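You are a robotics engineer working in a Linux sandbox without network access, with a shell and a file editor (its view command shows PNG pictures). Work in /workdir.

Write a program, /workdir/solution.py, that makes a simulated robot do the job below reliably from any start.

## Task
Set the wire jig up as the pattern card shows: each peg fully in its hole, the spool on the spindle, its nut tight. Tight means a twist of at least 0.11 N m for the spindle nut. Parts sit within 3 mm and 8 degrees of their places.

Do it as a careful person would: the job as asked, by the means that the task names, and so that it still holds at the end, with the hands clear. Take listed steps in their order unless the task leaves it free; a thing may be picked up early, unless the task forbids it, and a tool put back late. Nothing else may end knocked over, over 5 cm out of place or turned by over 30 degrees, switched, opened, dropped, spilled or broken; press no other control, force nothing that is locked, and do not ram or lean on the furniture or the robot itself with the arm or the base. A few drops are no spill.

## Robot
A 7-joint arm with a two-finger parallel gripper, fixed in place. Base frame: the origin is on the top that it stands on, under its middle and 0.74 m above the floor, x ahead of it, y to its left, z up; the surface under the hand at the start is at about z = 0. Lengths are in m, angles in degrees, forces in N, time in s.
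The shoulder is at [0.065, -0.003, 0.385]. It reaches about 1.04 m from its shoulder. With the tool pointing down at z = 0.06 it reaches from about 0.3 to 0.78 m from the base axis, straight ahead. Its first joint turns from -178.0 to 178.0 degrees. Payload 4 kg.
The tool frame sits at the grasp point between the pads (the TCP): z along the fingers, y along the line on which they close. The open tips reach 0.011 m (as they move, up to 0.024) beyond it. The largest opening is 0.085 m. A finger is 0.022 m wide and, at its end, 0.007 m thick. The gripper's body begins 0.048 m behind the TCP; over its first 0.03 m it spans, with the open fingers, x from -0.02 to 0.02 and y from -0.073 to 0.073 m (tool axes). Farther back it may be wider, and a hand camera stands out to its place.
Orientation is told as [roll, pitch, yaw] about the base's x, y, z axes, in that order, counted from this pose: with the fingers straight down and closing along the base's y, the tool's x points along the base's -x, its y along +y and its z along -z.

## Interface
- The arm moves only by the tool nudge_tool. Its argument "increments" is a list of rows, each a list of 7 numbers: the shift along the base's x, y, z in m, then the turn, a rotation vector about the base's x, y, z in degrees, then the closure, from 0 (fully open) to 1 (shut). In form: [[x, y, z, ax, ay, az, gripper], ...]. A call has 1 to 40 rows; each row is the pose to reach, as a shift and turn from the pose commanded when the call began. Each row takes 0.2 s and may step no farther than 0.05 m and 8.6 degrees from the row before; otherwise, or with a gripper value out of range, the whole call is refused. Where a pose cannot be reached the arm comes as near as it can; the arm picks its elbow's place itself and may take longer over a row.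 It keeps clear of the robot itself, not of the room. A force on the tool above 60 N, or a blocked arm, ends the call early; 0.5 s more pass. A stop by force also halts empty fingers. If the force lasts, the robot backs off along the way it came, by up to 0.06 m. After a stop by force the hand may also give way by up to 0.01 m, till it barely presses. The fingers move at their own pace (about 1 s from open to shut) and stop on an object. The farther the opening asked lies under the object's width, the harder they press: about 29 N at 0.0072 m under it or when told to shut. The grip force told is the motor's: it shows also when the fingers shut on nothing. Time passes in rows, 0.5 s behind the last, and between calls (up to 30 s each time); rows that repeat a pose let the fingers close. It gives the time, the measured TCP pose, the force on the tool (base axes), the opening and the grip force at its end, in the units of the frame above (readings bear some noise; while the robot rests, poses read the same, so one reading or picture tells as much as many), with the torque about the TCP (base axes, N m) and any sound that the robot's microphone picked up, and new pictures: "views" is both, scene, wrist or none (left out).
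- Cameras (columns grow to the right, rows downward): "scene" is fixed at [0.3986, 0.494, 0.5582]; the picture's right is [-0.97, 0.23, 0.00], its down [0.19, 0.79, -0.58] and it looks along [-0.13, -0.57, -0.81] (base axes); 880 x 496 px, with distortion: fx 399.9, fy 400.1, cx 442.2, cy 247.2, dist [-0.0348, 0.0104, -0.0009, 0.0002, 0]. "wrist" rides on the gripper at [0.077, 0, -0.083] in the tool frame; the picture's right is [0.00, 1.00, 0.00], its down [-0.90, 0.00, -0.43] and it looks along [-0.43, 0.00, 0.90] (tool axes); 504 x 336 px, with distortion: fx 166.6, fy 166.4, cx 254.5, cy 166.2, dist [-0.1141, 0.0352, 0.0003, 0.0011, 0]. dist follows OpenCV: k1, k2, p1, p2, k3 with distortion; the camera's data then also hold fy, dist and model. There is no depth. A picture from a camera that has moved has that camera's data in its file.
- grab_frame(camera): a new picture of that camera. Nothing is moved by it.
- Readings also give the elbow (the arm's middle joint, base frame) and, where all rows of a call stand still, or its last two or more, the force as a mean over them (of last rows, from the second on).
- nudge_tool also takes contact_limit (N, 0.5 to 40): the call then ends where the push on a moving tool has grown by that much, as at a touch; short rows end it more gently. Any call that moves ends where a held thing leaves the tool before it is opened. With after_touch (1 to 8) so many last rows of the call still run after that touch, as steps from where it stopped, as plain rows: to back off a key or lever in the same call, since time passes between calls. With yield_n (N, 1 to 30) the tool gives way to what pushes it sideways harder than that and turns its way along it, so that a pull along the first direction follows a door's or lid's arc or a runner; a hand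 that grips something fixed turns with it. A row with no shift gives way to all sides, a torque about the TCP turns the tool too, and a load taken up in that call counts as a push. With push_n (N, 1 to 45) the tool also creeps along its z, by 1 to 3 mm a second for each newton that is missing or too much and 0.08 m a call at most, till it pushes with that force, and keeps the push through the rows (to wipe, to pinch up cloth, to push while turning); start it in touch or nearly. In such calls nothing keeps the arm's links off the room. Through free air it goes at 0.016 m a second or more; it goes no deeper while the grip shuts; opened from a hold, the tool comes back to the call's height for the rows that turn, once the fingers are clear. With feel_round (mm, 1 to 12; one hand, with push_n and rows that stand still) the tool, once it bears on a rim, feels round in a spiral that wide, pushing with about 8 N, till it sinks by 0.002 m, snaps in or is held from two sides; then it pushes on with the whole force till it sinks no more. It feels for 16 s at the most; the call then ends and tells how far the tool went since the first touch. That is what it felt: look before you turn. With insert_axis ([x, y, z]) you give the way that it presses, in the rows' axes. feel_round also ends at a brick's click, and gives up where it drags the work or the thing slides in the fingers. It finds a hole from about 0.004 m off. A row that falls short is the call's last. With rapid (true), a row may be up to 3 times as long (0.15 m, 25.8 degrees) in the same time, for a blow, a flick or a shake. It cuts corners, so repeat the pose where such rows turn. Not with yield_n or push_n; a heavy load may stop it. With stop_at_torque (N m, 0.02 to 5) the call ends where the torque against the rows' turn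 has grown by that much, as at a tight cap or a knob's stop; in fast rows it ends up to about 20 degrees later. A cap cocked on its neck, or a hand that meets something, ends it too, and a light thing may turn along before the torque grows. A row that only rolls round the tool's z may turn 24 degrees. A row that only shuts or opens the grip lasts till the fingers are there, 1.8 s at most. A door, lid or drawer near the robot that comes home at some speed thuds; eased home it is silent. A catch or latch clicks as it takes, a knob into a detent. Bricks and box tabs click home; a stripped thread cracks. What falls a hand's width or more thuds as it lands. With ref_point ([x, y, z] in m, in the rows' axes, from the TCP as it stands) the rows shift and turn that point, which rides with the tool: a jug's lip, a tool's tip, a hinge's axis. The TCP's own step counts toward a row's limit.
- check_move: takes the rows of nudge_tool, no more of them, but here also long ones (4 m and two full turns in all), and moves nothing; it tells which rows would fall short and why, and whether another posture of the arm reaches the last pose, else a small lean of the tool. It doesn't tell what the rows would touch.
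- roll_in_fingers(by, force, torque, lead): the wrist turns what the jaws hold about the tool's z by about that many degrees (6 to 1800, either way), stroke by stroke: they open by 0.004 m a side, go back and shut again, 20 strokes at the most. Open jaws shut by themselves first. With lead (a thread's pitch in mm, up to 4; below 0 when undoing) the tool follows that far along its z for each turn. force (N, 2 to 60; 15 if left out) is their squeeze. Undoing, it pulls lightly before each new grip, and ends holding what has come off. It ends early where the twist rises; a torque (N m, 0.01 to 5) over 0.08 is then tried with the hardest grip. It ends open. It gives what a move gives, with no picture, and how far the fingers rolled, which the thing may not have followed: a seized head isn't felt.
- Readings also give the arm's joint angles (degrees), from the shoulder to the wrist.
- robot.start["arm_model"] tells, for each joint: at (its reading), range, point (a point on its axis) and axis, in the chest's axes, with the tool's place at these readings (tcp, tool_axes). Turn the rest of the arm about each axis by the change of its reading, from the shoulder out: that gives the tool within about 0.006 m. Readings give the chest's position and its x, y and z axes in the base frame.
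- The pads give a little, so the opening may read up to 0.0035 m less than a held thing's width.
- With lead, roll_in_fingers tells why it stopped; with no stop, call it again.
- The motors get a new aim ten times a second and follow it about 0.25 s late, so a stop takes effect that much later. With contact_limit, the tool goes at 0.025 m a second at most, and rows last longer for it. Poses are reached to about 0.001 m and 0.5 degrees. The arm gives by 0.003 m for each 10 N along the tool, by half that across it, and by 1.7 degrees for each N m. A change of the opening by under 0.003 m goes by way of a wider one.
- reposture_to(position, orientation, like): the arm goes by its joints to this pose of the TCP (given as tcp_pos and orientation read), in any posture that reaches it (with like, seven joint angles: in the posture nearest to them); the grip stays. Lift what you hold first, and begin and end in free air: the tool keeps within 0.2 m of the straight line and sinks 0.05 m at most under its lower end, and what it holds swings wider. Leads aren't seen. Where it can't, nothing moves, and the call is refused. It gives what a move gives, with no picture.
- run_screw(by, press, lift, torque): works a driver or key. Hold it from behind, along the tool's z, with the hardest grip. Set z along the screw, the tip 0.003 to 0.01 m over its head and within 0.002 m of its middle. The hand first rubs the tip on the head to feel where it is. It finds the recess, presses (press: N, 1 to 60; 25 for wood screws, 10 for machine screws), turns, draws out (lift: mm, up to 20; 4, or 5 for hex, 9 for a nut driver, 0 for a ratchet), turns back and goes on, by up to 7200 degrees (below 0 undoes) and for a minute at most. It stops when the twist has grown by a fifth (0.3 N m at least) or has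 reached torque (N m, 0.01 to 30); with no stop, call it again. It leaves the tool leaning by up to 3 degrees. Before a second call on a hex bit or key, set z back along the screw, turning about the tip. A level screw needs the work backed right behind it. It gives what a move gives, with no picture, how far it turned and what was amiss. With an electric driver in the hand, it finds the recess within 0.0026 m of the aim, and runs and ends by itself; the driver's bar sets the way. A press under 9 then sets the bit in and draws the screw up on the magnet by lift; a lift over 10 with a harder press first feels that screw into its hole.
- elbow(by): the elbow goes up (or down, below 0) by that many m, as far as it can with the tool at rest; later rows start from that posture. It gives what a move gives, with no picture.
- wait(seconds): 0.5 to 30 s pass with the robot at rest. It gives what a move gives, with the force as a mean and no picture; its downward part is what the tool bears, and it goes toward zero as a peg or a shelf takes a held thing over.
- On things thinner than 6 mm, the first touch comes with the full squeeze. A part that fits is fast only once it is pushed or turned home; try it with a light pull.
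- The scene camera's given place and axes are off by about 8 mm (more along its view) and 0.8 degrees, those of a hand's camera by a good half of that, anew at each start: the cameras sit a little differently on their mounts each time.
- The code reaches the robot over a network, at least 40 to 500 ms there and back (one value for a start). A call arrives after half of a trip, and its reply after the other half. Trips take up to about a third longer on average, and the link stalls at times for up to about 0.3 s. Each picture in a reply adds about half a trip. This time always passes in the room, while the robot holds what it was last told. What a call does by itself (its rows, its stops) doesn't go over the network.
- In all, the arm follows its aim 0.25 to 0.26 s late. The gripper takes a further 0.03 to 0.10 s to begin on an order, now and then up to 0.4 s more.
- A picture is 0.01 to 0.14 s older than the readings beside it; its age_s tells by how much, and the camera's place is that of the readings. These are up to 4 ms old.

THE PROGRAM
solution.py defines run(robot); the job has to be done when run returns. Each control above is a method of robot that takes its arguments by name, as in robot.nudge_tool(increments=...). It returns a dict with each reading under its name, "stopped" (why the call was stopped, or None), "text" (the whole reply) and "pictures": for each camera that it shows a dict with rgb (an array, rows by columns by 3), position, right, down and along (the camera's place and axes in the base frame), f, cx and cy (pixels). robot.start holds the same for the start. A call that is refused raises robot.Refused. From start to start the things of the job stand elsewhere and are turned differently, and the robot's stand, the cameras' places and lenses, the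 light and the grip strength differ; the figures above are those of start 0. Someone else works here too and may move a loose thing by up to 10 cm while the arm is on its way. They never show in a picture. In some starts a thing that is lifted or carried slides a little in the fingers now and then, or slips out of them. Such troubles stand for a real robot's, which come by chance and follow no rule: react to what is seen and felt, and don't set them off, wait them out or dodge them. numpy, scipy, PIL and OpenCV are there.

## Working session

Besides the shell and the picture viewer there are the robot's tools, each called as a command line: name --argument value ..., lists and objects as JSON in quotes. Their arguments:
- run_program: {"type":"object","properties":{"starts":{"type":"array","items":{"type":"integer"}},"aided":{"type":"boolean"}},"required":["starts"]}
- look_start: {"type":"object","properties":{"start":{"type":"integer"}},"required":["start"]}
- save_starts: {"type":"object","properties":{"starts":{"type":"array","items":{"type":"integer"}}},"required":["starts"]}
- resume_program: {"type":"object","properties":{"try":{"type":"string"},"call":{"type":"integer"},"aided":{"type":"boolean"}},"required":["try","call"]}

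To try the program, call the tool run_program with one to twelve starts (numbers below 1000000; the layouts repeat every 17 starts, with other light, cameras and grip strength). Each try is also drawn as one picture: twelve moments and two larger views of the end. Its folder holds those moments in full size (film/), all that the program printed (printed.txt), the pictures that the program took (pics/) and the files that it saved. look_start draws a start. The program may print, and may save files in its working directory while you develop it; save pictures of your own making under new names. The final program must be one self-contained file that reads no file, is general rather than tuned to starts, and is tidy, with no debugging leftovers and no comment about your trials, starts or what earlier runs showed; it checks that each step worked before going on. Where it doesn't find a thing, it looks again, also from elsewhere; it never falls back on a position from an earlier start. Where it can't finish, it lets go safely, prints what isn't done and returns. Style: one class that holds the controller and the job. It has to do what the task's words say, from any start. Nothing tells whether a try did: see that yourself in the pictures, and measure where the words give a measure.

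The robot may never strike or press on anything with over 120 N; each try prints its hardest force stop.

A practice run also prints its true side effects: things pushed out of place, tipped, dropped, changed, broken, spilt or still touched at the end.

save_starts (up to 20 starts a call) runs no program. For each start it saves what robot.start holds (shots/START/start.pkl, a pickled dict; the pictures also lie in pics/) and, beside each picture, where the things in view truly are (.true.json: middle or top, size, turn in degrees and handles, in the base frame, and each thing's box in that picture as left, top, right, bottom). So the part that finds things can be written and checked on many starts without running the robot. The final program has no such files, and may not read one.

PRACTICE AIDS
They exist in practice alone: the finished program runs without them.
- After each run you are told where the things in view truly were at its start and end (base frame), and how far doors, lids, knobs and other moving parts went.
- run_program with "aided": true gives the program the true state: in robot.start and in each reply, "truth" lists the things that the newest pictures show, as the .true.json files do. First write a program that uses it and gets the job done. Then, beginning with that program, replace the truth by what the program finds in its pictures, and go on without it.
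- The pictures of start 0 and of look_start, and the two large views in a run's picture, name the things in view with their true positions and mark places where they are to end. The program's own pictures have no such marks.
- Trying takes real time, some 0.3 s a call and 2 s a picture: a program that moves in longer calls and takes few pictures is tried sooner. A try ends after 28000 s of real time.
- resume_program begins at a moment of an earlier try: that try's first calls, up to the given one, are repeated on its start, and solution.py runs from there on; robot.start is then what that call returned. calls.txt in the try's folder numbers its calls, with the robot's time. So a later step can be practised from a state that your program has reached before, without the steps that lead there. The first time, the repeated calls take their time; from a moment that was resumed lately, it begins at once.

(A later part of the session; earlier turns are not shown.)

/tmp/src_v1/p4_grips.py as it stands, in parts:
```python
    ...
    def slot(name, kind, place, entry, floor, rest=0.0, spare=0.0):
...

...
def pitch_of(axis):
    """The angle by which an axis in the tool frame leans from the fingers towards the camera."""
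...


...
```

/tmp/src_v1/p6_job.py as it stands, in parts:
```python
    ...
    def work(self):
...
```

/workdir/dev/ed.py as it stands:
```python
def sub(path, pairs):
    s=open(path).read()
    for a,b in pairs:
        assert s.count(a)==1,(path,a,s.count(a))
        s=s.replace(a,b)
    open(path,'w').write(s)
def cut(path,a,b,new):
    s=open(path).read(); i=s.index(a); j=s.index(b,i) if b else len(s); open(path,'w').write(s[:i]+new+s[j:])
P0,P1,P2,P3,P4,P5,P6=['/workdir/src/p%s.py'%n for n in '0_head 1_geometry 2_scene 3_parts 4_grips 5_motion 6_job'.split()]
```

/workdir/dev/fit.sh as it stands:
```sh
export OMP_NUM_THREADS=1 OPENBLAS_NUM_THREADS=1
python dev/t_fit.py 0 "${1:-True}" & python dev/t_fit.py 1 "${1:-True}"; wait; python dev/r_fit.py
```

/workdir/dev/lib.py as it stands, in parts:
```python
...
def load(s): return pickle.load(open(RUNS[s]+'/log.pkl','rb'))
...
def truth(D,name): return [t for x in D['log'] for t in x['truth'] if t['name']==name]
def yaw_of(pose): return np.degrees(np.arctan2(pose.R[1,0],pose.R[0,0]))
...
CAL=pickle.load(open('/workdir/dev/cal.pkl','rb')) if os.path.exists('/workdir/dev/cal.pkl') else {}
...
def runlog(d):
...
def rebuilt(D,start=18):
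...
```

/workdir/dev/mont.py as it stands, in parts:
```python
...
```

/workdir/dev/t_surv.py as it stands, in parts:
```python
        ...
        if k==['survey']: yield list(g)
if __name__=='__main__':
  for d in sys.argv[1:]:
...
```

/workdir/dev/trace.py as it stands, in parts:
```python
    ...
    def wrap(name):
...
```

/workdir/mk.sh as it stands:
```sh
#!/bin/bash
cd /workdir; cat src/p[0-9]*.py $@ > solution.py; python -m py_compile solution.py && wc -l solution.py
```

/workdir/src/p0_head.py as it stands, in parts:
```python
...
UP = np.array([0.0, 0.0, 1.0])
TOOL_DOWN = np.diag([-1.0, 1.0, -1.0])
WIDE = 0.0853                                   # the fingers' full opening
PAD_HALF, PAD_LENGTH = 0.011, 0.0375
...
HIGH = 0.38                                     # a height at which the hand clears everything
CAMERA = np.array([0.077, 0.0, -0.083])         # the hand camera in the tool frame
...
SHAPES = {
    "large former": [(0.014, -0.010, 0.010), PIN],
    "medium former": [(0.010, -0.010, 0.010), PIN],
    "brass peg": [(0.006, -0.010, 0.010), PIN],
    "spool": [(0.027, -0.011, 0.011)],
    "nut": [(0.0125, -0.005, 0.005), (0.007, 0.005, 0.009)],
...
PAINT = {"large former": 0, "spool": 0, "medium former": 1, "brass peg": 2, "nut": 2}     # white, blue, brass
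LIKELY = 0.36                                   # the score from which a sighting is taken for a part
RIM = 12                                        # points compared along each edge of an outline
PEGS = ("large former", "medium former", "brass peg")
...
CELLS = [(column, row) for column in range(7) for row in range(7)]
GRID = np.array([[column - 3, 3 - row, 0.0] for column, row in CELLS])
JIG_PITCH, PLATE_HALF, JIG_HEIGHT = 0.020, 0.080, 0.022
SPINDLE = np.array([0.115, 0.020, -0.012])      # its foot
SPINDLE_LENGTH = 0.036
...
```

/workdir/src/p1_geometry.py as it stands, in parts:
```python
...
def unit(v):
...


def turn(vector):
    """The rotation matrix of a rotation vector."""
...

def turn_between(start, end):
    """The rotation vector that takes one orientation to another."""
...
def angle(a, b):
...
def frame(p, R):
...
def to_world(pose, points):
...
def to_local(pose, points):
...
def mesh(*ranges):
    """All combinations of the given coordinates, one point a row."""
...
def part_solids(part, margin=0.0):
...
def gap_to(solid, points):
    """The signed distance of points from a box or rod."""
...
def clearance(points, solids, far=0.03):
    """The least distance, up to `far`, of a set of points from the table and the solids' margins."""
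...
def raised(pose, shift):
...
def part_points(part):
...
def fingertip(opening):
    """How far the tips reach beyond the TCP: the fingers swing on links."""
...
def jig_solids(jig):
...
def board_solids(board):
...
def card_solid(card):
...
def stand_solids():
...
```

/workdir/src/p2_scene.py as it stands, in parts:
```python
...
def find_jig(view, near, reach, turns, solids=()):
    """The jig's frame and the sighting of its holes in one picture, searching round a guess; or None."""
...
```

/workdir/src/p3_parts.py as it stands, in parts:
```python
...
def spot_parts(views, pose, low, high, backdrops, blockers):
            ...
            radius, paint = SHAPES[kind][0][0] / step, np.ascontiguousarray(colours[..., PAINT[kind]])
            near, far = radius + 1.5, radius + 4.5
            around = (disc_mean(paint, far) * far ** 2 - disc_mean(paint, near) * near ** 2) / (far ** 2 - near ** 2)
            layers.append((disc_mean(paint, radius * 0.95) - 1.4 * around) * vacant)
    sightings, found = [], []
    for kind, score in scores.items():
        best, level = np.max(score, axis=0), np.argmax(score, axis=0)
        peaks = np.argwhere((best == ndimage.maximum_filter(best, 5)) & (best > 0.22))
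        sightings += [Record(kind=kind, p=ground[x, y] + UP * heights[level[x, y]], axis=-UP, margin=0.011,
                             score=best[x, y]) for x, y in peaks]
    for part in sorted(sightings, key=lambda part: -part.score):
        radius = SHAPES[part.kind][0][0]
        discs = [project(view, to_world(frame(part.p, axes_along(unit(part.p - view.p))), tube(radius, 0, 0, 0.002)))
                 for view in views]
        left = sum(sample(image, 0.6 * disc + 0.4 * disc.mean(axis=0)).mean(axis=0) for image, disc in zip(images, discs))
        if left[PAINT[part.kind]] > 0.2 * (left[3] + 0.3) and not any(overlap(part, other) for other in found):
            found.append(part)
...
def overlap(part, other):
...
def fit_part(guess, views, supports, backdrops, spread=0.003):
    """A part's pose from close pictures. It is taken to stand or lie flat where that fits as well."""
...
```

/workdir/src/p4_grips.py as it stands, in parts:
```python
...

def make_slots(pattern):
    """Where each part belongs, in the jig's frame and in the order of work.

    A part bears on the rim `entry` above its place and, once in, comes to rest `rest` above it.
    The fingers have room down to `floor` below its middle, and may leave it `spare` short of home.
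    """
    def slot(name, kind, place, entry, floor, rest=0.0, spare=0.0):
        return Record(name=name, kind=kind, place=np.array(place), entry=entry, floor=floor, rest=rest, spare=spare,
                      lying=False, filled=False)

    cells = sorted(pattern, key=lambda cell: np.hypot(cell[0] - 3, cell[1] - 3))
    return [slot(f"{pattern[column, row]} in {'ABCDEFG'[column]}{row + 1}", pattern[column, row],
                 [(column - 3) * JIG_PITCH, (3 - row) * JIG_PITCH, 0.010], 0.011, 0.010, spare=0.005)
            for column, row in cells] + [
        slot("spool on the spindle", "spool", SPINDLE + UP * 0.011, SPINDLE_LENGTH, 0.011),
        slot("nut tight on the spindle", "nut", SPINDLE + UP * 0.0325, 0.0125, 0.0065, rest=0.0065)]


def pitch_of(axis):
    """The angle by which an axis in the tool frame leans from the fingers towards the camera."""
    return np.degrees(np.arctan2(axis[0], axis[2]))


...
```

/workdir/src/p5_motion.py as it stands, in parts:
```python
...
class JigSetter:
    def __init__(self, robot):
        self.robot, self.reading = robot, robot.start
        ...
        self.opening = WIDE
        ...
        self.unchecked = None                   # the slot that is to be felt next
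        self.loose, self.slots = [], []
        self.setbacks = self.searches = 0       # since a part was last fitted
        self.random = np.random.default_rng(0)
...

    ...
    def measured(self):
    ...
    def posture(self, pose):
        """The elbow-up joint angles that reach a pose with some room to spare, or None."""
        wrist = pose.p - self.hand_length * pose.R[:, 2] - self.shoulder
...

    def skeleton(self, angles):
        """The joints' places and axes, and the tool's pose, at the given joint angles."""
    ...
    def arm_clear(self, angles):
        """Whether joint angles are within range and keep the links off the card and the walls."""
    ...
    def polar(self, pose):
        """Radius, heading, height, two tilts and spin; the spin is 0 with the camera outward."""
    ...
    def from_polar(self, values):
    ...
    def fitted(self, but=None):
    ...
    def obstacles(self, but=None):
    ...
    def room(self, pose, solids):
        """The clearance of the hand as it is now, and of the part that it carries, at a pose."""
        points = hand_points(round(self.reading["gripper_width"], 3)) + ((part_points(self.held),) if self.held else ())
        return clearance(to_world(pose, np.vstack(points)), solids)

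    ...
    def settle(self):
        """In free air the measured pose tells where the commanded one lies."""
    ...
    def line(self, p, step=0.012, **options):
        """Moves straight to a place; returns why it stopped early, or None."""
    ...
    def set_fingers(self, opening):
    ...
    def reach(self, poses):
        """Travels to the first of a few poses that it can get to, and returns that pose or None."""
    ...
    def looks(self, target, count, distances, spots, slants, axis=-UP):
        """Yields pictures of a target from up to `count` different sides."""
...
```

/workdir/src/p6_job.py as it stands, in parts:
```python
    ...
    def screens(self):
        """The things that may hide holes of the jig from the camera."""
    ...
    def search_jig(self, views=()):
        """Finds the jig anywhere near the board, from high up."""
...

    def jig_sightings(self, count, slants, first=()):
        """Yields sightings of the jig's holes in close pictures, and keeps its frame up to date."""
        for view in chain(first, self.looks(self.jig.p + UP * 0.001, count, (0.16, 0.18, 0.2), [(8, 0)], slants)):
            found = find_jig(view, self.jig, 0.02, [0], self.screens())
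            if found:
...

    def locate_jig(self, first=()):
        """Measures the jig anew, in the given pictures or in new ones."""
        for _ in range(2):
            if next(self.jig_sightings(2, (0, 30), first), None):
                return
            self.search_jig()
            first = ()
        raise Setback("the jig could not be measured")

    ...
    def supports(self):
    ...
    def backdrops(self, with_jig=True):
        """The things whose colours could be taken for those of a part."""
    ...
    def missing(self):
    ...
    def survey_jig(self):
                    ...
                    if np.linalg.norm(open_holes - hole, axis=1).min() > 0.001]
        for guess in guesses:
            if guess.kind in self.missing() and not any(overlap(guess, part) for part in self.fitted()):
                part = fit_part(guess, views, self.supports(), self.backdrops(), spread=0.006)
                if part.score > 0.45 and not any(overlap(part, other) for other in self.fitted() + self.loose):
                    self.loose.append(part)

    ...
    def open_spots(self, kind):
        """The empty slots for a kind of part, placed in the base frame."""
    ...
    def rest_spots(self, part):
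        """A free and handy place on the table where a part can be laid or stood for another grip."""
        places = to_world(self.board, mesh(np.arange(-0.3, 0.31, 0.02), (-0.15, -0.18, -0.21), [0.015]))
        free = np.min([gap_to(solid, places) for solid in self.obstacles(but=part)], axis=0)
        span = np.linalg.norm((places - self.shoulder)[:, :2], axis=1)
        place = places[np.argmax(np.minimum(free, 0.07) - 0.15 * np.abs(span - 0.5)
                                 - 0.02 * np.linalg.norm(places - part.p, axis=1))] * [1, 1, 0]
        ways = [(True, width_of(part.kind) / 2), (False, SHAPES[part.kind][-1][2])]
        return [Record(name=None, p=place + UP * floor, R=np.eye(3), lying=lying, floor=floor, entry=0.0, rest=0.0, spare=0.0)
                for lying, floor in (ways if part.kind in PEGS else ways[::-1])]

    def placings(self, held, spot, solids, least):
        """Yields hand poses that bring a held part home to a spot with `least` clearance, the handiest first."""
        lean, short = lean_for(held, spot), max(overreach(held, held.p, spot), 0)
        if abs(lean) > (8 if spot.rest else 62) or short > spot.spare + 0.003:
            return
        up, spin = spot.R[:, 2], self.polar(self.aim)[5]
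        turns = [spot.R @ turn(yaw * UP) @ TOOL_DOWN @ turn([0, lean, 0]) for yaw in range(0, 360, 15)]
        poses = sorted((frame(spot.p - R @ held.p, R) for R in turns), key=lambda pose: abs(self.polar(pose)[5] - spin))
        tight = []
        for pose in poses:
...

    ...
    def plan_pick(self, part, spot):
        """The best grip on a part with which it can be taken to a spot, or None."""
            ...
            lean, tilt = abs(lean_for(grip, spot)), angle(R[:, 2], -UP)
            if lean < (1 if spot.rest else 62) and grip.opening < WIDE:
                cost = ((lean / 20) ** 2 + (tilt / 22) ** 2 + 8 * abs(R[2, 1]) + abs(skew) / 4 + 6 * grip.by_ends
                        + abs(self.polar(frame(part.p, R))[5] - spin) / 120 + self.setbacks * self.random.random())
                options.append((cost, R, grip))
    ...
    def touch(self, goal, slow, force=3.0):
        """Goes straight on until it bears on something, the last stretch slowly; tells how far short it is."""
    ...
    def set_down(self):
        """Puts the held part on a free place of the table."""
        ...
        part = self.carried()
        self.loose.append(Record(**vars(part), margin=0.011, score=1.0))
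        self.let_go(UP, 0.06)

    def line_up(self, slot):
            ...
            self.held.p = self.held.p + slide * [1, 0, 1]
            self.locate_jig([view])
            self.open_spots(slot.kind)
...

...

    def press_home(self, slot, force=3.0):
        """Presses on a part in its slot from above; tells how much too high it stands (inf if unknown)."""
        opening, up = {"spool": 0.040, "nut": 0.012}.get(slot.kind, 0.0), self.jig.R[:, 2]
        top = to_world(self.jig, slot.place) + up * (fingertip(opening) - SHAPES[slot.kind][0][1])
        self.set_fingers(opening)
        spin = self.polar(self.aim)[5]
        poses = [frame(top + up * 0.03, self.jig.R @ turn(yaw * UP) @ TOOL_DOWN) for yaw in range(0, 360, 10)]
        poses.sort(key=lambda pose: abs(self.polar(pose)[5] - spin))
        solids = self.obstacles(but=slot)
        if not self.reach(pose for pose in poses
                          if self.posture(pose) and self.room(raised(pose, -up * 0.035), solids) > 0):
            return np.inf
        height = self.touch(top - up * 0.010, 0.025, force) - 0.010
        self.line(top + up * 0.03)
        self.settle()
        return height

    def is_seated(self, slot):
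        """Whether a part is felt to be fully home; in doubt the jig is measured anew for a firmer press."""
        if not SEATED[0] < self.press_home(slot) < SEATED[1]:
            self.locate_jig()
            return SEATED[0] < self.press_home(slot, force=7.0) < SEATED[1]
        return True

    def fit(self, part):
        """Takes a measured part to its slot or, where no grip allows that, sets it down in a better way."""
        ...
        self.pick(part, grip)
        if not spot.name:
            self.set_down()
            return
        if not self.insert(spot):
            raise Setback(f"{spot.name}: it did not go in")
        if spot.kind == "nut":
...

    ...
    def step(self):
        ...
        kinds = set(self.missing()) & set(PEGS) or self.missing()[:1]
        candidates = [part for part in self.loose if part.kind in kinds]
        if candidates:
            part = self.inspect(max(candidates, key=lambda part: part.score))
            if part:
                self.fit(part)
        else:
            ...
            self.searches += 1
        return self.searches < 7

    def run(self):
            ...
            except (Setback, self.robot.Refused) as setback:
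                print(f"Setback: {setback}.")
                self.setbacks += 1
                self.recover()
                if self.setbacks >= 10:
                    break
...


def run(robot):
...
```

View /tmp/m.png

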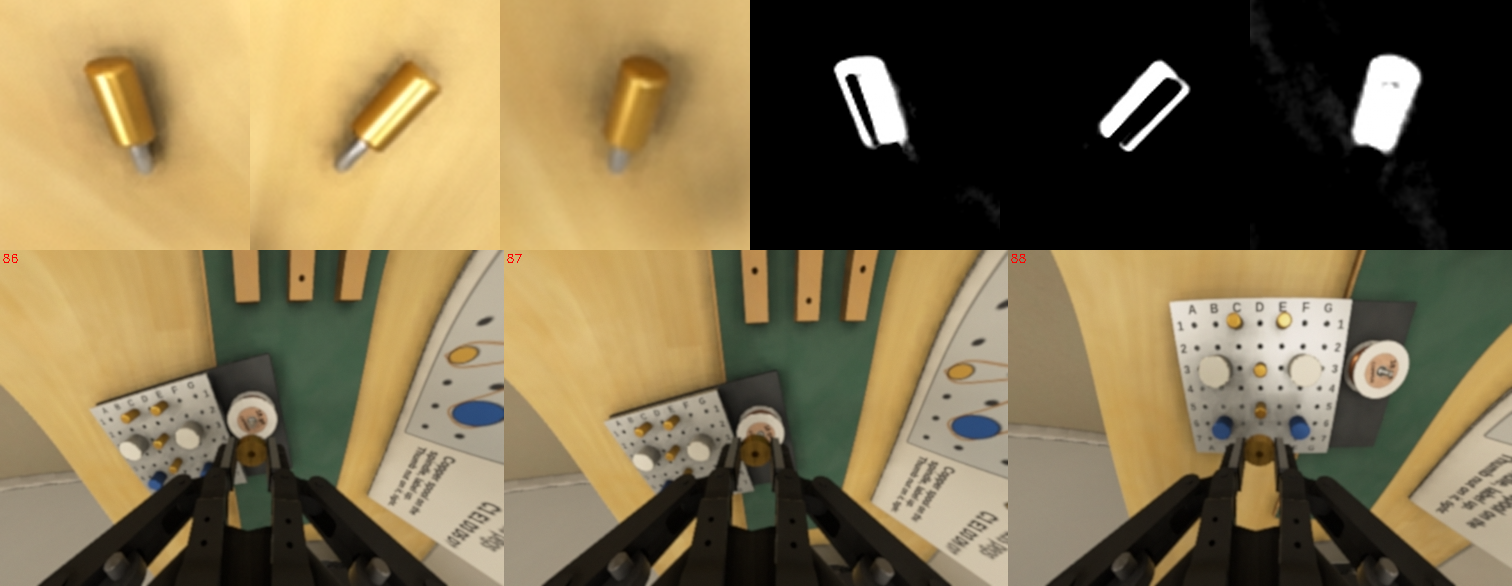

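```bash
cd /workdir && cp -r src /tmp/src_v2 && cat > /tmp/e.py <<'E'
exec(open('/workdir/dev/ed.py').read())
sub(P5,[
("""        self.loose, self.slots = [], []
""","""        self.loose, self.slots, self.rests = [], [], []
"""),
])
sub(P6,[
# jig relocation
('''    def jig_sightings(self, count, slants, first=()):
        """Yields sightings of the jig's holes in close pictures, and keeps its frame up to date."""
        for view in chain(first, self.looks(self.jig.p + UP * 0.001, count, (0.16, 0.18, 0.2), [(8, 0)], slants)):
''','''    def jig_sightings(self, count, slants):
        """Yields sightings of the jig's holes in close pictures, and keeps its frame up to date."""
        for view in self.looks(self.jig.p + UP * 0.001, count, (0.16, 0.18, 0.2), [(8, 0)], slants):
'''),
('''    def locate_jig(self, first=()):
        """Measures the jig anew, in the given pictures or in new ones."""
        for _ in range(2):
            if next(self.jig_sightings(2, (0, 30), first), None):
                return
            self.search_jig()
            first = ()
''','''    def locate_jig(self, glimpse=None):
        """Measures the jig anew. A picture taken in passing will do if it shows it about where it was."""
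        found = glimpse and find_jig(glimpse, self.jig, 0.02, [0], self.screens())
        if found and np.linalg.norm(to_world(found[0], SPINDLE) - to_world(self.jig, SPINDLE)) < 0.004:
            self.jig = found[0]
            return
        for _ in range(2):
            if next(self.jig_sightings(2, (0, 30)), None):
                return
            self.search_jig()
'''),
("self.locate_jig([view])","self.locate_jig(view)"),
# inspect
('''        for guess in guesses:
            part = fit_part(guess, views, self.supports(), self.backdrops())
            if part.score > 0.5 and not any(overlap(part, other) for other in measured + self.fitted()):
''','''        guesses += [Record(kind=kind, p=guess.p) for guess in guesses for kind in set(self.missing()) - {guess.kind}
                    if PAINT[kind] == PAINT[guess.kind] and guess.score < 0.6 and overlap(guess, rough)]
        parts = [fit_part(guess, views, self.supports(), self.backdrops()) for guess in guesses]
        for part in sorted(parts, key=lambda part: -part.score):
            if part.score > 0.5 and not any(overlap(part, other) for other in measured + self.fitted()):
'''),
# rest spots
('''        free = np.min([gap_to(solid, places) for solid in self.obstacles(but=part)], axis=0)
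''','''        free = np.min([gap_to(solid, places) for solid in self.obstacles(but=part)]
                      + [np.linalg.norm(places - used, axis=1) for used in self.rests[-2:]], axis=0)
'''),
('''        if abs(lean) > (8 if spot.rest else 62) or short > spot.spare + 0.003:
''','''        if abs(lean) > spot.lean + 3 or short > spot.spare + 0.003:
'''),
('''        poses = sorted((frame(spot.p - R @ held.p, R) for R in turns), key=lambda pose: abs(self.polar(pose)[5] - spin))
''','''        scatter = 0 if spot.name else 60 * self.setbacks
        poses = sorted((frame(spot.p - R @ held.p, R) for R in turns),
                       key=lambda pose: abs(self.polar(pose)[5] - spin) + scatter * self.random.random())
'''),
('''        return [Record(name=None, p=place + UP * floor, R=np.eye(3), lying=lying, floor=floor, entry=0.0, rest=0.0, spare=0.0)
''','''        return [make_spot(None, part.kind, floor, p=place + UP * floor, R=np.eye(3), lying=lying)
'''),
('''            if lean < (1 if spot.rest else 62) and grip.opening < WIDE:
                cost = ((lean / 20) ** 2 + (tilt / 22) ** 2 + 8 * abs(R[2, 1]) + abs(skew) / 4 + 6 * grip.by_ends
''','''            if lean < spot.lean and grip.opening < WIDE:
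                cost = ((3 * lean / spot.lean) ** 2 + (tilt / 22) ** 2 + 8 * abs(R[2, 1]) + abs(skew) / 4 + 6 * grip.by_ends
'''),
('''        self.loose.append(Record(**vars(part), margin=0.011, score=1.0))
''','''        self.loose.append(Record(**vars(part), margin=0.011, score=1.0))
        self.rests.append(part.p)
'''),
('''        if not spot.name:
            self.set_down()
            return
''','''        if not spot.name:
            self.set_down()
            self.setbacks += 1
            return
'''),
('''        candidates = [part for part in self.loose if part.kind in kinds]
''','''        candidates = [part for part in self.loose if part.kind in kinds] or [
            part for part in self.loose if part.margin == ROUGH and PAINT[part.kind] in map(PAINT.get, kinds)]
'''),
('''        return self.searches < 7
''','''        return self.searches < 7 and self.setbacks < PATIENCE
'''),
("if self.setbacks >= 10:","if self.setbacks >= PATIENCE:"),
("margin=0.011, score=1.0","margin=ROUGH, score=1.0"),
])
cut(P6,'    def press_home(','    def is_seated(','''    def press_home(self, slot, force=3.0):
        """Presses on a part in its slot from above; tells how much too high it stands (inf if unknown)."""
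        opening, up = {"spool": 0.040, "nut": 0.012}.get(slot.kind, 0.0), self.jig.R[:, 2]
        radius, top, _ = SHAPES[slot.kind][0]
        self.set_fingers(opening)
        spin, poses = self.polar(self.aim)[5], []
        for lean, yaw in product((0, 10, -10, 20, -20), range(0, 360, 10)):
            R = self.jig.R @ turn(yaw * UP) @ TOOL_DOWN @ turn([0, lean, 0])
            height = 0.03 - top + min(radius, PAD_HALF) * np.tan(np.radians(abs(lean)))
            pose = frame(to_world(self.jig, slot.place) + up * height - R[:, 2] * fingertip(opening), R)
            poses.append((40 * abs(lean) + abs(self.polar(pose)[5] - spin), pose))
        solids = self.obstacles(but=slot)
        above = self.reach(pose for _, pose in sorted(poses, key=lambda entry: entry[0])
                           if self.posture(pose) and self.room(raised(pose, -up * 0.035), solids) > 0)
        if not above:
            return np.inf
        height = self.touch(above.p - up * 0.04, 0.025, force) - 0.010
        self.line(above.p)
        self.settle()
        return height

''')
cut(P4,'def make_slots(','def pitch_of(','''def make_spot(name, kind, floor, entry=0.0, rest=0.0, spare=0.0, lean=60.5, lying=False, **where):
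    """A place for a part: a named slot on the jig, or a nameless one on the table.

    The part bears on the rim `entry` above its place and, once in, comes to rest `rest` above it. The
    fingers have room down to `floor` below its middle, and may leave it `spare` short of home. The
    hand may `lean` so far.
    """
    return Record(name=name, kind=kind, floor=floor, entry=entry, rest=rest, spare=spare, lean=lean, lying=lying,
                  filled=False, **where)


def make_slots(pattern):
    """Where each part belongs, in the jig's frame and in the order of work."""
    cells = sorted(pattern, key=lambda cell: np.hypot(cell[0] - 3, cell[1] - 3))
    pegs = [make_spot(f"{pattern[column, row]} in {'ABCDEFG'[column]}{row + 1}", pattern[column, row], 0.010,
                      entry=0.011, spare=0.005, place=GRID[CELLS.index((column, row))] * JIG_PITCH + UP * 0.010)
            for column, row in cells]
    spool = make_spot("spool on the spindle", "spool", 0.011, entry=SPINDLE_LENGTH, place=SPINDLE + UP * 0.011)
    nut = make_spot("nut tight on the spindle", "nut", 0.0065, entry=0.0125, rest=0.0065, lean=10.5,
                    place=SPINDLE + UP * 0.0325)
    return pegs + [spool, nut]


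''')
sub(P3,[("axis=-UP, margin=0.011,","axis=-UP, margin=ROUGH,")])
sub(P0,[("""RIM = 12 ""","""ROUGH = 0.011                                   # the room kept round a part that is only sighted
PATIENCE = 14                                   # setbacks and new grips in a row before giving up
RIM = 12 """)])
E
python /tmp/e.py && ./mk.sh dev/trace.py && cat > /tmp/t4.py <<'E'
exec(open('/workdir/dev/lib.py').read())
import pickle
PAT={(1,2):PEGS[0],(5,2):PEGS[0],(1,5):PEGS[1],(5,5):PEGS[1],(2,0):PEGS[2],(4,0):PEGS[2],(3,2):PEGS[2],(3,4):PEGS[2],(3,6):PEGS[2]}
D=runlog('014_start93'); J=rebuilt(D); J.slots=make_slots(PAT)
for s in J.slots[:-1]: s.filled=True
J.aim=J.from_polar([.5,0,.2,0,0,0])
A=pickle.load(open('/workdir/dev/parts.pkl','rb'))
part=[p for p in A[42]['parts'] if p.kind=='nut'][0]; print(part); J.loose=[part]
for p in (part,Record(kind='nut',p=np.array([.5,.05,.009]),axis=-UP)):
  for spot in J.open_spots('nut')+J.rest_spots(p):
    g=J.plan_pick(p,spot); print(spot.name,spot.lying,g and (pitch_of(g.axis),g.p))
    if g and spot.name: print([(np.round(J.polar(x)[3:]),np.round(J.posture(x))) for x in J.placings(g,spot,J.obstacles(),.0015)])
E
python /tmp/t4.py
```

```text
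1711 solution.py
namespace(kind='nut', p=array([ 0.195, -0.254,  0.013]), axis=array([0.053, 0.999, 0.   ]), margin=0.0015, score=np.float64(1.0212812519073486))
nut tight on the spindle False None
None False None
None True (np.float64(90.0), array([0.   , 0.   , 0.018]))
nut tight on the spindle False (np.float64(10.0), array([0.   , 0.   , 0.022]))
[(array([-5.,  8.,  1.]), array([ -9.,  42.,   0., 140.,  33.,   8., -38.])), (array([ -3.,   8., -13.]), array([-12.,  42.,   0., 140.,  21.,   6., -38.])), (array([-8.,  8., 16.]), array([ -6.,  43.,   0., 140.,  44.,   9., -37.])), (array([-10.,   7.,  31.]), array([ -2.,  43.,   0., 141.,  57.,  10., -38.]))]
None False (np.float64(0.0), array([0.   , 0.   , 0.019]))
None True (np.float64(45.0), array([0.003, 0.   , 0.022]))
```

```bash
cd /workdir && cat > /tmp/e.py <<'E'
exec(open('/workdir/dev/ed.py').read())
sub(P6,[("""            if part:
                self.fit(part)""","""            if part and part.kind in kinds:
                self.fit(part)""")])
E
python /tmp/e.py; ./mk.sh dev/trace.py; cat > /tmp/t5.py <<'E'
exec(open('/workdir/dev/lib.py').read())
A=pickle.load(open('/workdir/dev/parts.pkl','rb'))
seen=set()
for s in sorted(CAL,key=lambda s:s%17):
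    if s%17 in seen: continue
    seen.add(s%17); c=CAL[s]; b=c['board']
    print(s,s%17,'board',b.p[:2],round(yaw_of(b)),'jig',to_local(b,to_world(c['jig'],[.0335,0,0])),round(wrap(yaw_of(c['jig'])-yaw_of(b))),'card',to_local(b,c['card'].p)[:2],round(wrap(yaw_of(c['card'])-yaw_of(b))), ' '.join('%s%.0f'%(p.kind[0],angle(p.axis,-UP)) for p in A[s]['parts']))
R=np.array([[np.hypot(*p.p[:2]),*to_local(CAL[s]['board'],p.p)[:2]] for s in CAL for p in A[s]['parts']]); print(R.min(0),R.max(0))
E
python /tmp/t5.py
```

```text
1711 solution.py
34 0 board [0.478 0.144] -135 jig [0.034 0.    0.034] 0 card [-0.064  0.194] -2 b0 b0 b9 l180 l0 s0 m0 b0 b0 m0 n0
18 1 board [0.479 0.145] -135 jig [0.021 0.025 0.034] -177 card [-0.057  0.22 ] 5 b0 m0 b0 b0 b0 s0 n0 b0 l0 m0 l0
36 2 board [0.443 0.109] -135 jig [ 0.034 -0.023  0.034] -172 card [-0.113  0.236] 0 s0 b93 m1 l0 m102 b0 n0 l34 b0 b0 b1
20 3 board [0.492 0.064] 180 jig [ 0.048 -0.129  0.031] 101 card [-0.012  0.243] -2 n0 m0 b0 b0 l180 s0 b0 b0 l0 b0 m0
38 4 board [0.513 0.18 ] -135 jig [0.034 0.001 0.034] 0 card [-0.022  0.223] 10 b0 m0 b0 b0 l0 s4 b0 l0 b0 m0
39 5 board [0.513 0.18 ] -135 jig [0.034 0.    0.033] 0 card [-0.028  0.23 ] 9 b0 l39 b0 b0 n0 b4 b90 l0 m0 m0 s0
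40 6 board [0.408 0.143] -135 jig [ 0.002 -0.156  0.03 ] -79 card [-0.042  0.233] 10 m0 b0 n0 b0 l0 b0 m0 b0 s0 l0 b0
41 7 board [0.61  0.236] 0 jig [0.034 0.    0.034] 0 card [-0.069  0.219] -9 m0 b0 b0 l0 b0 m3 b0 b90 l0 n0 s0
42 8 board [ 0.442 -0.136] 180 jig [ 0.095 -0.119  0.032] 17 card [-0.039  0.202] 2 m0 n90 b6 b64 l180 b90 s0 b0 l0 m0 b0
43 9 board [0.44  0.214] 180 jig [ 0.042 -0.118  0.032] -102 card [-0.039  0.239] 0 l180 b0 m1 b0 b0 n0 l0 b0 m2 b0
44 10 board [0.408 0.214] -135 jig [ 0.033 -0.001  0.034] 0 card [-0.038  0.245] -1 l0 b0 b0 l180 s0 b0 m0 b0 b0 m0 n0
45 11 board [0.49  0.164] 180 jig [ 0.02  -0.042  0.034] 70 card [-0.066  0.205] 2 b0 l0 b58 b90 m90 n0 l0 b4 b0 m90 s0
46 12 board [0.61  0.236] 0 jig [0.034 0.    0.034] 0 card [-0.086  0.22 ] 0 b0 l0 b0 b90 n0 b0 l0 m0 m0 b0 s2
47 13 board [0.443 0.25 ] -135 jig [ 0.034 -0.     0.033] 0 card [-0.066  0.259] -11 b0 l5 l9 b1 b90 s17 b0 m49 m4 b2 n0
48 14 board [0.44  0.214] 180 jig [ 0.048 -0.099  0.033] -57 card [-0.018  0.234] -2 l180 m0 b1 l1 n1 m1 b0 b1 b90 b0 s0
49 15 board [0.479 0.143] -135 jig [ 0.051 -0.093  0.034] -97 card [-0.032  0.239] 1 b0 b0 b4 n0 m0 s0 b0 b0 m180 l0 l0
50 16 board [0.61  0.236] 0 jig [ 0.033 -0.001  0.034] 0 card [-0.091  0.205] 7 m3 b0 b0 b90 n0 b0 l90 l0 b0 m0 s18
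[ 0.208 -0.355 -0.178] [0.938 0.32  0.169]
```

```bash
cd /workdir && cat > dev/mock.py <<'E'
"""kinematic Monte-Carlo of the planner: python dev/mock.py seed0 seed1"""
import os; os.environ['OMP_NUM_THREADS']=os.environ['OPENBLAS_NUM_THREADS']='1'
exec(open('/workdir/dev/lib.py').read())
cv2.setNumThreads(1)
A=pickle.load(open('/workdir/dev/parts.pkl','rb'))
PAT={(1,2):PEGS[0],(5,2):PEGS[0],(1,5):PEGS[1],(5,5):PEGS[1],(2,0):PEGS[2],(4,0):PEGS[2],(3,2):PEGS[2],(3,4):PEGS[2],(3,6):PEGS[2]}
POOL={k:[Record(kind=k,p=to_local(CAL[s]['board'],p.p),axis=p.axis@CAL[s]['board'].R) for s in CAL for p in A[s]['parts'] if p.kind==k] for k in SHAPES}
def layout(seed):
    r=np.random.default_rng(seed); s=r.choice(list(CAL)); c=CAL[s]; b=c['board']
    card=c['card']
    for _ in range(1000):
        y=r.uniform(-.16,.03); tilt=4.5*(y<-.1); R=b.R@turn([tilt,0,0])@turn(r.uniform(0,360)*UP)
        mid=to_world(b,[r.uniform(0,.1),y,.034-.003*(tilt>0)]); jig=frame(mid-R[:,0]*.0335,R)
        if min(gap_to(so,to_world(jig,mesh([-.083,.15],[-.083,.083],[-.01]))).min() for so in stand_solids())>.02: break
    parts=[]; fixed=jig_solids(jig)+stand_solids()+[card_solid(card)]
    for k in list(PAT.values())+['spool','nut']:
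        for _ in range(1000):
            q=POOL[k][r.integers(len(POOL[k]))]; p=Record(kind=k,p=to_world(b,q.p),axis=b.R@q.axis,margin=.0015,score=r.uniform(.6,1))
            u=r.random()
            if u<.3:
                loc=np.r_[r.uniform(-.36,.33),r.uniform(-.2,.17),0]; on=abs(loc[0])<.29 and abs(loc[1])<.095
                way=r.choice(3,p=[.6,.2,.2] if k in PEGS else [.1,.8,.1]); a=r.uniform(0,6.3)
                p.axis=[np.array([np.cos(a),np.sin(a),0]),-UP,UP][way]; h=[SHAPES[k][0][0],SHAPES[k][-1][2],-SHAPES[k][0][1]][way]
                p.p=to_world(b,loc)+UP*(h+.012*on)
                if clearance(part_points(p)+UP*.0005,board_solids(b))<0: continue
            if np.hypot(*p.p[:2])<.94 and clearance(part_points(p)+UP*.001,fixed+[so for o in parts for so in part_solids(o)],far=.001)>=0.0005: parts.append(p); break
    return s,b,card,jig,parts
class Refused(Exception): pass
class Mock(JigSetter):
    def __init__(s,seed):
        n,b,card,jig,parts=layout(seed); start=dict(A[n]['start'])
        super().__init__(Record(start=start,Refused=Refused,nudge_tool=s.nudge,reposture_to=s.rep,elbow=s.elb))
        s.n,s.board,s.card,s.jig,s.loose,s.slots,s.clutter=n,b,card,jig,parts,make_slots(PAT),.03
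        s.log=[]; s.want=None; s.truth=list(parts); s.reps=0
        h=s.from_polar([.45,20,HIGH,0,0,0]); s.put(h,s.posture(h)); s.aim=h
    def put(s,pose,q,w=None):
        s.reading=dict(s.reading,tcp_pos=pose.p,orientation=Rotation.from_matrix(pose.R@TOOL_DOWN).as_euler('xyz',degrees=True),stopped=None); s.reading['joint angles']=list(q)
        if w is not None: s.reading['gripper_width']=w
        return s.reading
    def ik(s,poses,q):
        q=np.array(q,float)
        for pose in poses:
            for _ in range(3):
                j,a,t=s.skeleton(q); Jm=np.hstack([np.cross(a,t.p-j),a]).T; e=np.r_[pose.p-t.p,np.radians(turn_between(t.R,pose.R))]
                q+=np.degrees(Jm.T@np.linalg.solve(Jm@Jm.T+1e-4*np.eye(6),e))
        if np.any(q<s.arm.limits[0]) or np.any(q>s.arm.limits[1]): s.log.append('LIMIT%s'%np.round(q))
        return q
    def nudge(s,increments,**k):
        poses=[frame(s.aim.p+r[:3],turn(r[3:6])@s.aim.R) for r in increments]; w=(1-increments[-1][6])*WIDE
        return s.put(poses[-1],s.ik(poses,s.reading['joint angles']),max(w,s.want.width) if s.want and w==0 else w)
    def rep(s,position,orientation,like):
        s.reps+=1; pose=frame(position,Rotation.from_euler('xyz',orientation,degrees=True).as_matrix()@TOOL_DOWN); return s.put(pose,s.ik([pose],like))
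    def elb(s,by):
        q=np.array(s.reading['joint angles']); pose=s.measured()
        for _ in range(20):
            j,a,t=s.skeleton(q); n=np.linalg.svd(np.hstack([np.cross(a,t.p-j),a]).T)[2][-1]
            if abs(q[2])<10: break
            q2=s.ik([pose],q-4*n*np.sign(n[2]*q[2]))
            if not s.arm_clear(q2): break
            q=q2
        return s.put(pose,q)
    def snap(s): return Record(p=to_world(s.aim,CAMERA))
    def locate_jig(s,g=None):
        if not g and not list(s.looks(s.jig.p+UP*.001,1,(.16,.18,.2),[(8,0)],(0,30))): s.log.append('NOJIGVIEW')
    def survey(s,wide=False): s.loose=list(s.truth); s.log.append('survey')
    def survey_jig(s): pass
    def review(s): pass
    def inspect(s,rough):
        s.set_fingers(WIDE); spots = [(22, 0), (18, 30), (18, -30), (-8, 28), (-8, -28), (0, 0)]
        n=len(list(s.looks(rough.p, 3, (0.125, 0.145, 0.17, 0.2), spots, (15, 48))))
        if n<3: s.log.append('views%d'%n)
        if n<2: s.loose=[p for p in s.loose if p is not rough]; return None
        rough.margin=.0015; return rough
    def touch(s,goal,slow,force=3.):
        short={.008:0,.014:.006,.025:.01,.02:.05}.get(slow,.004); super().touch(goal-unit(goal-s.aim.p)*short,slow); return short
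    def pick(s,part,grip):
        s.want=grip; s.log.append('%s%.0f>%.0f'%(part.kind[0],angle(part.axis,-UP),pitch_of(grip.axis)))
        try: super().pick(part,grip); s.truth=[p for p in s.truth if p is not part]
        except Setback: s.want=None; raise
    def let_go(s,*a): s.want=None; super().let_go(*a)
    def set_down(s): super().set_down(); s.truth.append(s.loose[-1]); s.log[-1]+='*'
    def screw_down(s,h): s.held=s.want=None; s.line(s.aim.p+s.jig.R[:,2]*.04); return True
seen_at=lambda *a:1; slide_of=lambda *a:np.zeros(3)
def trial(seed):
    global print
    J=Mock(seed); t=time.time(); pr=print; print=lambda x:J.log.append('['+x.replace('Setback: ','')[:70]+']')
    try: J.run()
    finally: print=pr
    ok=not J.missing(); sp=to_world(J.jig,SPINDLE)
    print('OK ' if ok else 'BAD',seed,'L%d'%(J.n%17),'%.0fs'%(time.time()-t),'spindle r %.2f'%np.hypot(*sp[:2]),'reps',J.reps,' '.join(J.log[:-1] if ok else J.log),flush=True)
    return J
if __name__=='__main__' and len(sys.argv)>2:
    for seed in range(int(sys.argv[1]),int(sys.argv[2])): trial(seed)
E
timeout 500 python dev/mock.py 0 2
```

```text
OK  0 L14 75s spindle r 0.46 reps 4 b0>0 m180>135 [no way to the medium former.] m180>135* m90>55 [no way to the medium former.] m90>55 l0>0 l180>125* l90>90* l90>55 b90>55 b0>0 b90>-90* b90>-40 b90>-55 m0>0 s0>10 n0>0
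OK  1 L7 87s spindle r 0.81 reps 2 b9>-0 b0>0 b90>-40 b0>0 b90>90* b90>30 l180>-150* l90>-55 m90>0* m90>-55 l180>125* l90>-45 m0>0 s0>-20 n0>-10
```

```bash
cd /workdir && (nohup python dev/mock.py 2 30 > /tmp/mock_a.txt 2>&1 &) ; (nohup python dev/mock.py 30 58 > /tmp/mock_b.txt 2>&1 &)
```

```text
(no output)
```

run_program --starts '[110,111,92,98,99,101]' --aided true

```text
start 110: the program ran to its end; ended at 1582 s after 668 calls; force stops 0; side effects: jig white1 on the floor; picture: runs/015_start110/film.png
truly, at the start (base frame, m): wire jig middle [0.347, -0.017, 0.033], turned -163.0 degrees; large former middle [0.514, 0.014, 0.016], turned -75.0 degrees; large former middle [0.783, -0.206, 0.016], turned -58.0 degrees; medium former middle [0.42, -0.188, 0.028], turned -138.0 degrees; medium former middle [0.689, -0.229, 0.028], turned 109.0 degrees; brass peg middle [0.749, -0.255, 0.016], turned 89.0 degrees; brass peg middle [0.618, -0.25, 0.006], turned 63.0 degrees; brass peg middle [0.69, -0.161, 0.021], turned 148.0 degrees; brass peg middle [0.57, -0.15, 0.03], turned -52.0 degrees; brass peg middle [0.511, -0.246, 0.016], turned -64.0 degrees; copper spool middle [0.314, -0.2, 0.023], turned 75.0 degrees; spindle nut middle [0.195, -0.253, 0.012], turned -4.0 degrees; jig pattern card middle [0.417, -0.373, 0.133], turned -178.0 degrees
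truly, at the end (base frame, m): wire jig middle [0.347, -0.017, 0.033], turned -163.0 degrees; large former middle [0.423, -0.013, 0.036], turned -72.0 degrees; medium former middle [0.405, 0.043, 0.031], turned -105.0 degrees; medium former middle [0.329, 0.02, 0.033], turned 123.0 degrees; brass peg middle [0.373, 0.013, 0.034], turned 122.0 degrees; brass peg middle [0.361, 0.05, 0.031], turned 103.0 degrees; brass peg middle [0.378, -0.069, 0.041], turned -100.0 degrees; brass peg middle [0.416, -0.057, 0.04], turned -46.0 degrees; brass peg middle [0.385, -0.026, 0.037], turned 14.0 degrees; copper spool middle [0.314, -0.2, 0.023], turned 75.0 degrees; spindle nut middle [0.195, -0.253, 0.012], turned -4.0 degrees; jig parts board middle [0.44, -0.136, 0.013], turned -180.0 degrees; jig pattern card middle [0.417, -0.373, 0.133], turned -178.0 degrees
Setback: the large former left the fingers.
Not done: large former in F3; spool on the spindle; nut tight on the spindle

start 111: the program ran to its end; ended at 1194 s after 432 calls; force stops 0; side effects: none; picture: runs/015_start111/film.png
truly, at the start (base frame, m): wire jig middle [0.398, 0.332, 0.033], turned 78.0 degrees; large former middle [0.463, 0.146, 0.028], turned -50.0 degrees; large former middle [0.359, 0.056, 0.016], turned 140.0 degrees; medium former middle [0.714, 0.328, 0.016], turned -55.0 degrees; medium former middle [0.63, 0.342, 0.016], turned -143.0 degrees; brass peg middle [0.515, 0.173, 0.028], turned -37.0 degrees; brass peg middle [0.741, 0.156, 0.016], turned -155.0 degrees; brass peg middle [0.398, 0.107, 0.016], turned -67.0 degrees; brass peg middle [0.611, 0.248, 0.028], turned 153.0 degrees; brass peg middle [0.77, 0.248, 0.016], turned 138.0 degrees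; copper spool middle [0.243, 0.326, 0.019], turned -8.0 degrees; spindle nut middle [0.196, 0.121, 0.019], turned 80.0 degrees; jig parts board middle [0.44, 0.214, 0.013], turned -180.0 degrees
truly, at the end (base frame, m): wire jig middle [0.398, 0.334, 0.033], turned 78.0 degrees; large former middle [0.379, 0.345, 0.036], turned -18.0 degrees; large former middle [0.363, 0.267, 0.042], turned -32.0 degrees; medium former middle [0.438, 0.333, 0.037], turned -37.0 degrees; medium former middle [0.422, 0.255, 0.043], turned -141.0 degrees; brass peg middle [0.336, 0.334, 0.037], turned -5.0 degrees; brass peg middle [0.328, 0.294, 0.04], turned -107.0 degrees; brass peg middle [0.41, 0.298, 0.039], turned -49.0 degrees; brass peg middle [0.45, 0.289, 0.04], turned 169.0 degrees; brass peg middle [0.371, 0.306, 0.039], turned 96.0 degrees; copper spool middle [0.395, 0.418, 0.025], turned -20.0 degrees; spindle nut middle [0.395, 0.419, 0.044], turned 101.0 degrees; jig parts board middle [0.44, 0.214, 0.013], turned -180.0 degrees; jig pattern card middle [0.414, -0.058, 0.133], turned 180.0 degrees
Setback: no grip was found on the nut.
The jig is set up as the card shows.

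start 92: the program ran to its end; ended at 1255 s after 425 calls; force stops 0; side effects: none; picture: runs/015_start92/film.png
truly, at the start (base frame, m): wire jig middle [0.644, 0.236, 0.035], turned 0.0 degrees; large former middle [0.508, 0.1, 0.016], turned -31.0 degrees; large former middle [0.415, 0.118, 0.016], turned 126.0 degrees; medium former middle [0.354, 0.325, 0.028], turned 0.0 degrees; medium former middle [0.488, 0.198, 0.03], turned 65.0 degrees; brass peg middle [0.37, 0.116, 0.006], turned 15.0 degrees; brass peg middle [0.335, 0.371, 0.016], turned 156.0 degrees; brass peg middle [0.368, 0.096, 0.016], turned 121.0 degrees; brass peg middle [0.328, 0.107, 0.016], turned 4.0 degrees; brass peg middle [0.721, 0.105, 0.016], turned -111.0 degrees; copper spool middle [0.868, 0.202, 0.023], turned -56.0 degrees; spindle nut middle [0.569, 0.109, 0.007], turned 171.0 degrees; jig pattern card middle [0.609, 0.478, 0.133], turned -9.0 degrees; jig parts board middle [0.61, 0.236, 0.013], turned 0.0 degrees
truly, at the end (base frame, m): wire jig middle [0.644, 0.236, 0.035], turned 0.0 degrees; large former middle [0.651, 0.256, 0.039], turned -16.0 degrees; large former middle [0.571, 0.256, 0.039], turned 171.0 degrees; medium former middle [0.571, 0.196, 0.039], turned -29.0 degrees; medium former middle [0.65, 0.196, 0.039], turned 66.0 degrees; brass peg middle [0.611, 0.175, 0.039], turned 154.0 degrees; brass peg middle [0.611, 0.256, 0.039], turned 128.0 degrees; brass peg middle [0.63, 0.296, 0.039], turned -139.0 degrees; brass peg middle [0.611, 0.216, 0.039], turned 3.0 degrees; copper spool middle [0.725, 0.256, 0.033], turned -57.0 degrees; spindle nut middle [0.725, 0.256, 0.053], turned -171.0 degrees; jig parts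 board middle [0.61, 0.236, 0.013], turned 0.0 degrees; jig pattern card middle [0.609, 0.478, 0.133], turned -9.0 degrees
Setback: the brass peg left the fingers.
The jig is set up as the card shows.

start 98: the program ran to its end; ended at 1675 s after 795 calls; force stops 0; side effects: none; picture: runs/015_start98/film.png
truly, at the start (base frame, m): wire jig middle [0.419, 0.227, 0.035], turned -135.0 degrees; large former middle [0.617, 0.329, 0.03], turned -109.0 degrees; large former middle [0.534, 0.437, 0.03], turned 166.0 degrees; medium former middle [0.547, 0.388, 0.023], turned 85.0 degrees; medium former middle [0.729, 0.408, 0.016], turned 95.0 degrees; brass peg middle [0.534, 0.513, 0.006], turned 44.0 degrees; brass peg middle [0.351, 0.32, 0.016], turned -36.0 degrees; brass peg middle [0.587, 0.512, 0.028], turned -45.0 degrees; brass peg middle [0.402, 0.378, 0.016], turned 11.0 degrees; brass peg middle [0.703, 0.461, 0.016], turned 3.0 degrees; copper spool middle [0.301, -0.034, 0.02], turned 140.0 degrees; spindle nut middle [0.266, 0.112, 0.019], turned 55.0 degrees; jig parts board middle [0.443, 0.25, 0.013], turned -135.0 degrees
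truly, at the end (base frame, m): wire jig middle [0.419, 0.227, 0.035], turned -135.0 degrees; large former middle [0.428, 0.208, 0.039], turned 49.0 degrees; large former middle [0.485, 0.265, 0.039], turned 83.0 degrees; medium former middle [0.443, 0.307, 0.039], turned 97.0 degrees; medium former middle [0.386, 0.251, 0.039], turned 96.0 degrees; brass peg middle [0.499, 0.222, 0.039], turned 4.0 degrees; brass peg middle [0.428, 0.265, 0.039], turned -36.0 degrees; brass peg middle [0.457, 0.236, 0.039], turned -59.0 degrees; brass peg middle [0.4, 0.293, 0.039], turned 11.0 degrees; brass peg middle [0.471, 0.194, 0.039], turned -30.0 degrees; copper spool middle [0.375, 0.155, 0.033], turned 149.0 degrees; spindle nut middle [0.311, 0.151, 0.019], turned 173.0 degrees; jig parts board middle [0.443, 0.25, 0.013], turned -135.0 degrees; jig pattern card middle [0.638, 0.05, 0.133], turned -146.0 degrees
Setback: the brass peg left the fingers.
Setback: no grip was found on the brass peg.
Setback: no grip was found on the brass peg.
Setback: no grip was found on the brass peg.
Setback: no grip was found on the brass peg.
Setback: no grip was found on the brass peg.
Setback: no grip was found on the brass peg.
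Setback: the brass peg left the fingers.
Setback: the nut left the fingers.
Setback: no grip was found on the nut.
Setback: no grip was found on the nut.
Setback: no grip was found on the nut.
Setback: no grip was found on the nut.
Setback: no grip was found on the nut.
Setback: no grip was found on the nut.
Setback: no grip was found on the nut.
Setback: no grip was found on the nut.
Setback: no grip was found on the nut.
Setback: no grip was found on the nut.
Setback: no grip was found on the nut.
Setback: no grip was found on the nut.
Setback: no grip was found on the nut.
Not done: nut tight on the spindle

start 99: the program ran to its end; ended at 1768 s after 708 calls; force stops 0; side effects: none; picture: runs/015_start99/film.png
truly, at the start (base frame, m): wire jig middle [0.392, 0.313, 0.035], turned 123.0 degrees; large former middle [0.639, 0.393, 0.016], turned -33.0 degrees; large former middle [0.707, 0.095, 0.016], turned 174.0 degrees; medium former middle [0.563, 0.35, 0.016], turned 166.0 degrees; medium former middle [0.731, 0.342, 0.016], turned 83.0 degrees; brass peg middle [0.701, 0.355, 0.016], turned -173.0 degrees; brass peg middle [0.759, 0.198, 0.006], turned 82.0 degrees; brass peg middle [0.52, 0.134, 0.028], turned -178.0 degrees; brass peg middle [0.694, 0.3, 0.028], turned 160.0 degrees; brass peg middle [0.771, 0.249, 0.016], turned -9.0 degrees; copper spool middle [0.176, 0.304, 0.023], turned 102.0 degrees; spindle nut middle [0.171, 0.238, 0.019], turned 133.0 degrees; jig parts board middle [0.44, 0.214, 0.013], turned 180.0 degrees
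truly, at the end (base frame, m): wire jig middle [0.39, 0.317, 0.035], turned 124.0 degrees; large former middle [0.414, 0.245, 0.039], turned 113.0 degrees; large former middle [0.37, 0.311, 0.039], turned -152.0 degrees; medium former middle [0.464, 0.278, 0.039], turned 169.0 degrees; medium former middle [0.42, 0.344, 0.038], turned 101.0 degrees; brass peg middle [0.392, 0.277, 0.039], turned 175.0 degrees; brass peg middle [0.459, 0.322, 0.039], turned -21.0 degrees; brass peg middle [0.425, 0.3, 0.039], turned -159.0 degrees; brass peg middle [0.37, 0.238, 0.039], turned 168.0 degrees; brass peg middle [0.348, 0.272, 0.039], turned 9.0 degrees; copper spool middle [0.328, 0.373, 0.033], turned 91.0 degrees; spindle nut middle [0.328, 0.373, 0.056], turned -171.0 degrees; jig parts board middle [0.44, 0.214, 0.013], turned 180.0 degrees; jig pattern card middle [0.393, -0.051, 0.133], turned 178.0 degrees
Setback: the nut did not come tight.
Not done: nut tight on the spindle

start 101: the program ran to its end; ended at 1087 s after 375 calls; force stops 0; side effects: none; picture: runs/015_start101/film.png
truly, at the start (base frame, m): wire jig middle [0.644, 0.236, 0.035], turned 0.0 degrees; large former middle [0.438, 0.101, 0.014], turned -180.0 degrees; large former middle [0.338, 0.324, 0.028], turned 0.0 degrees; medium former middle [0.5, 0.086, 0.016], turned 154.0 degrees; medium former middle [0.294, 0.166, 0.016], turned -150.0 degrees; brass peg middle [0.295, 0.239, 0.006], turned -88.0 degrees; brass peg middle [0.303, 0.352, 0.016], turned -27.0 degrees; brass peg middle [0.404, 0.259, 0.028], turned -71.0 degrees; brass peg middle [0.256, 0.241, 0.016], turned 152.0 degrees; brass peg middle [0.586, 0.099, 0.016], turned -99.0 degrees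; copper spool middle [0.874, 0.342, 0.02], turned 97.0 degrees; spindle nut middle [0.77, 0.086, 0.007], turned 42.0 degrees
truly, at the end (base frame, m): wire jig middle [0.644, 0.236, 0.035], turned 0.0 degrees; large former middle [0.651, 0.256, 0.039], turned 146.0 degrees; large former middle [0.57, 0.256, 0.039], turned -29.0 degrees; medium former middle [0.571, 0.196, 0.039], turned 154.0 degrees; medium former middle [0.651, 0.196, 0.039], turned -165.0 degrees; brass peg middle [0.611, 0.216, 0.039], turned -73.0 degrees; brass peg middle [0.59, 0.296, 0.039], turned -43.0 degrees; brass peg middle [0.63, 0.296, 0.039], turned -87.0 degrees; brass peg middle [0.61, 0.256, 0.039], turned -148.0 degrees; brass peg middle [0.61, 0.176, 0.039], turned -100.0 degrees; copper spool middle [0.725, 0.256, 0.033], turned 84.0 degrees; spindle nut middle [0.725, 0.256, 0.053], turned 60.0 degrees; jig parts board middle [0.61, 0.236, 0.013], turned 0.0 degrees; jig pattern card middle [0.578, 0.483, 0.133], turned 8.0 degrees
The jig is set up as the card shows.
```

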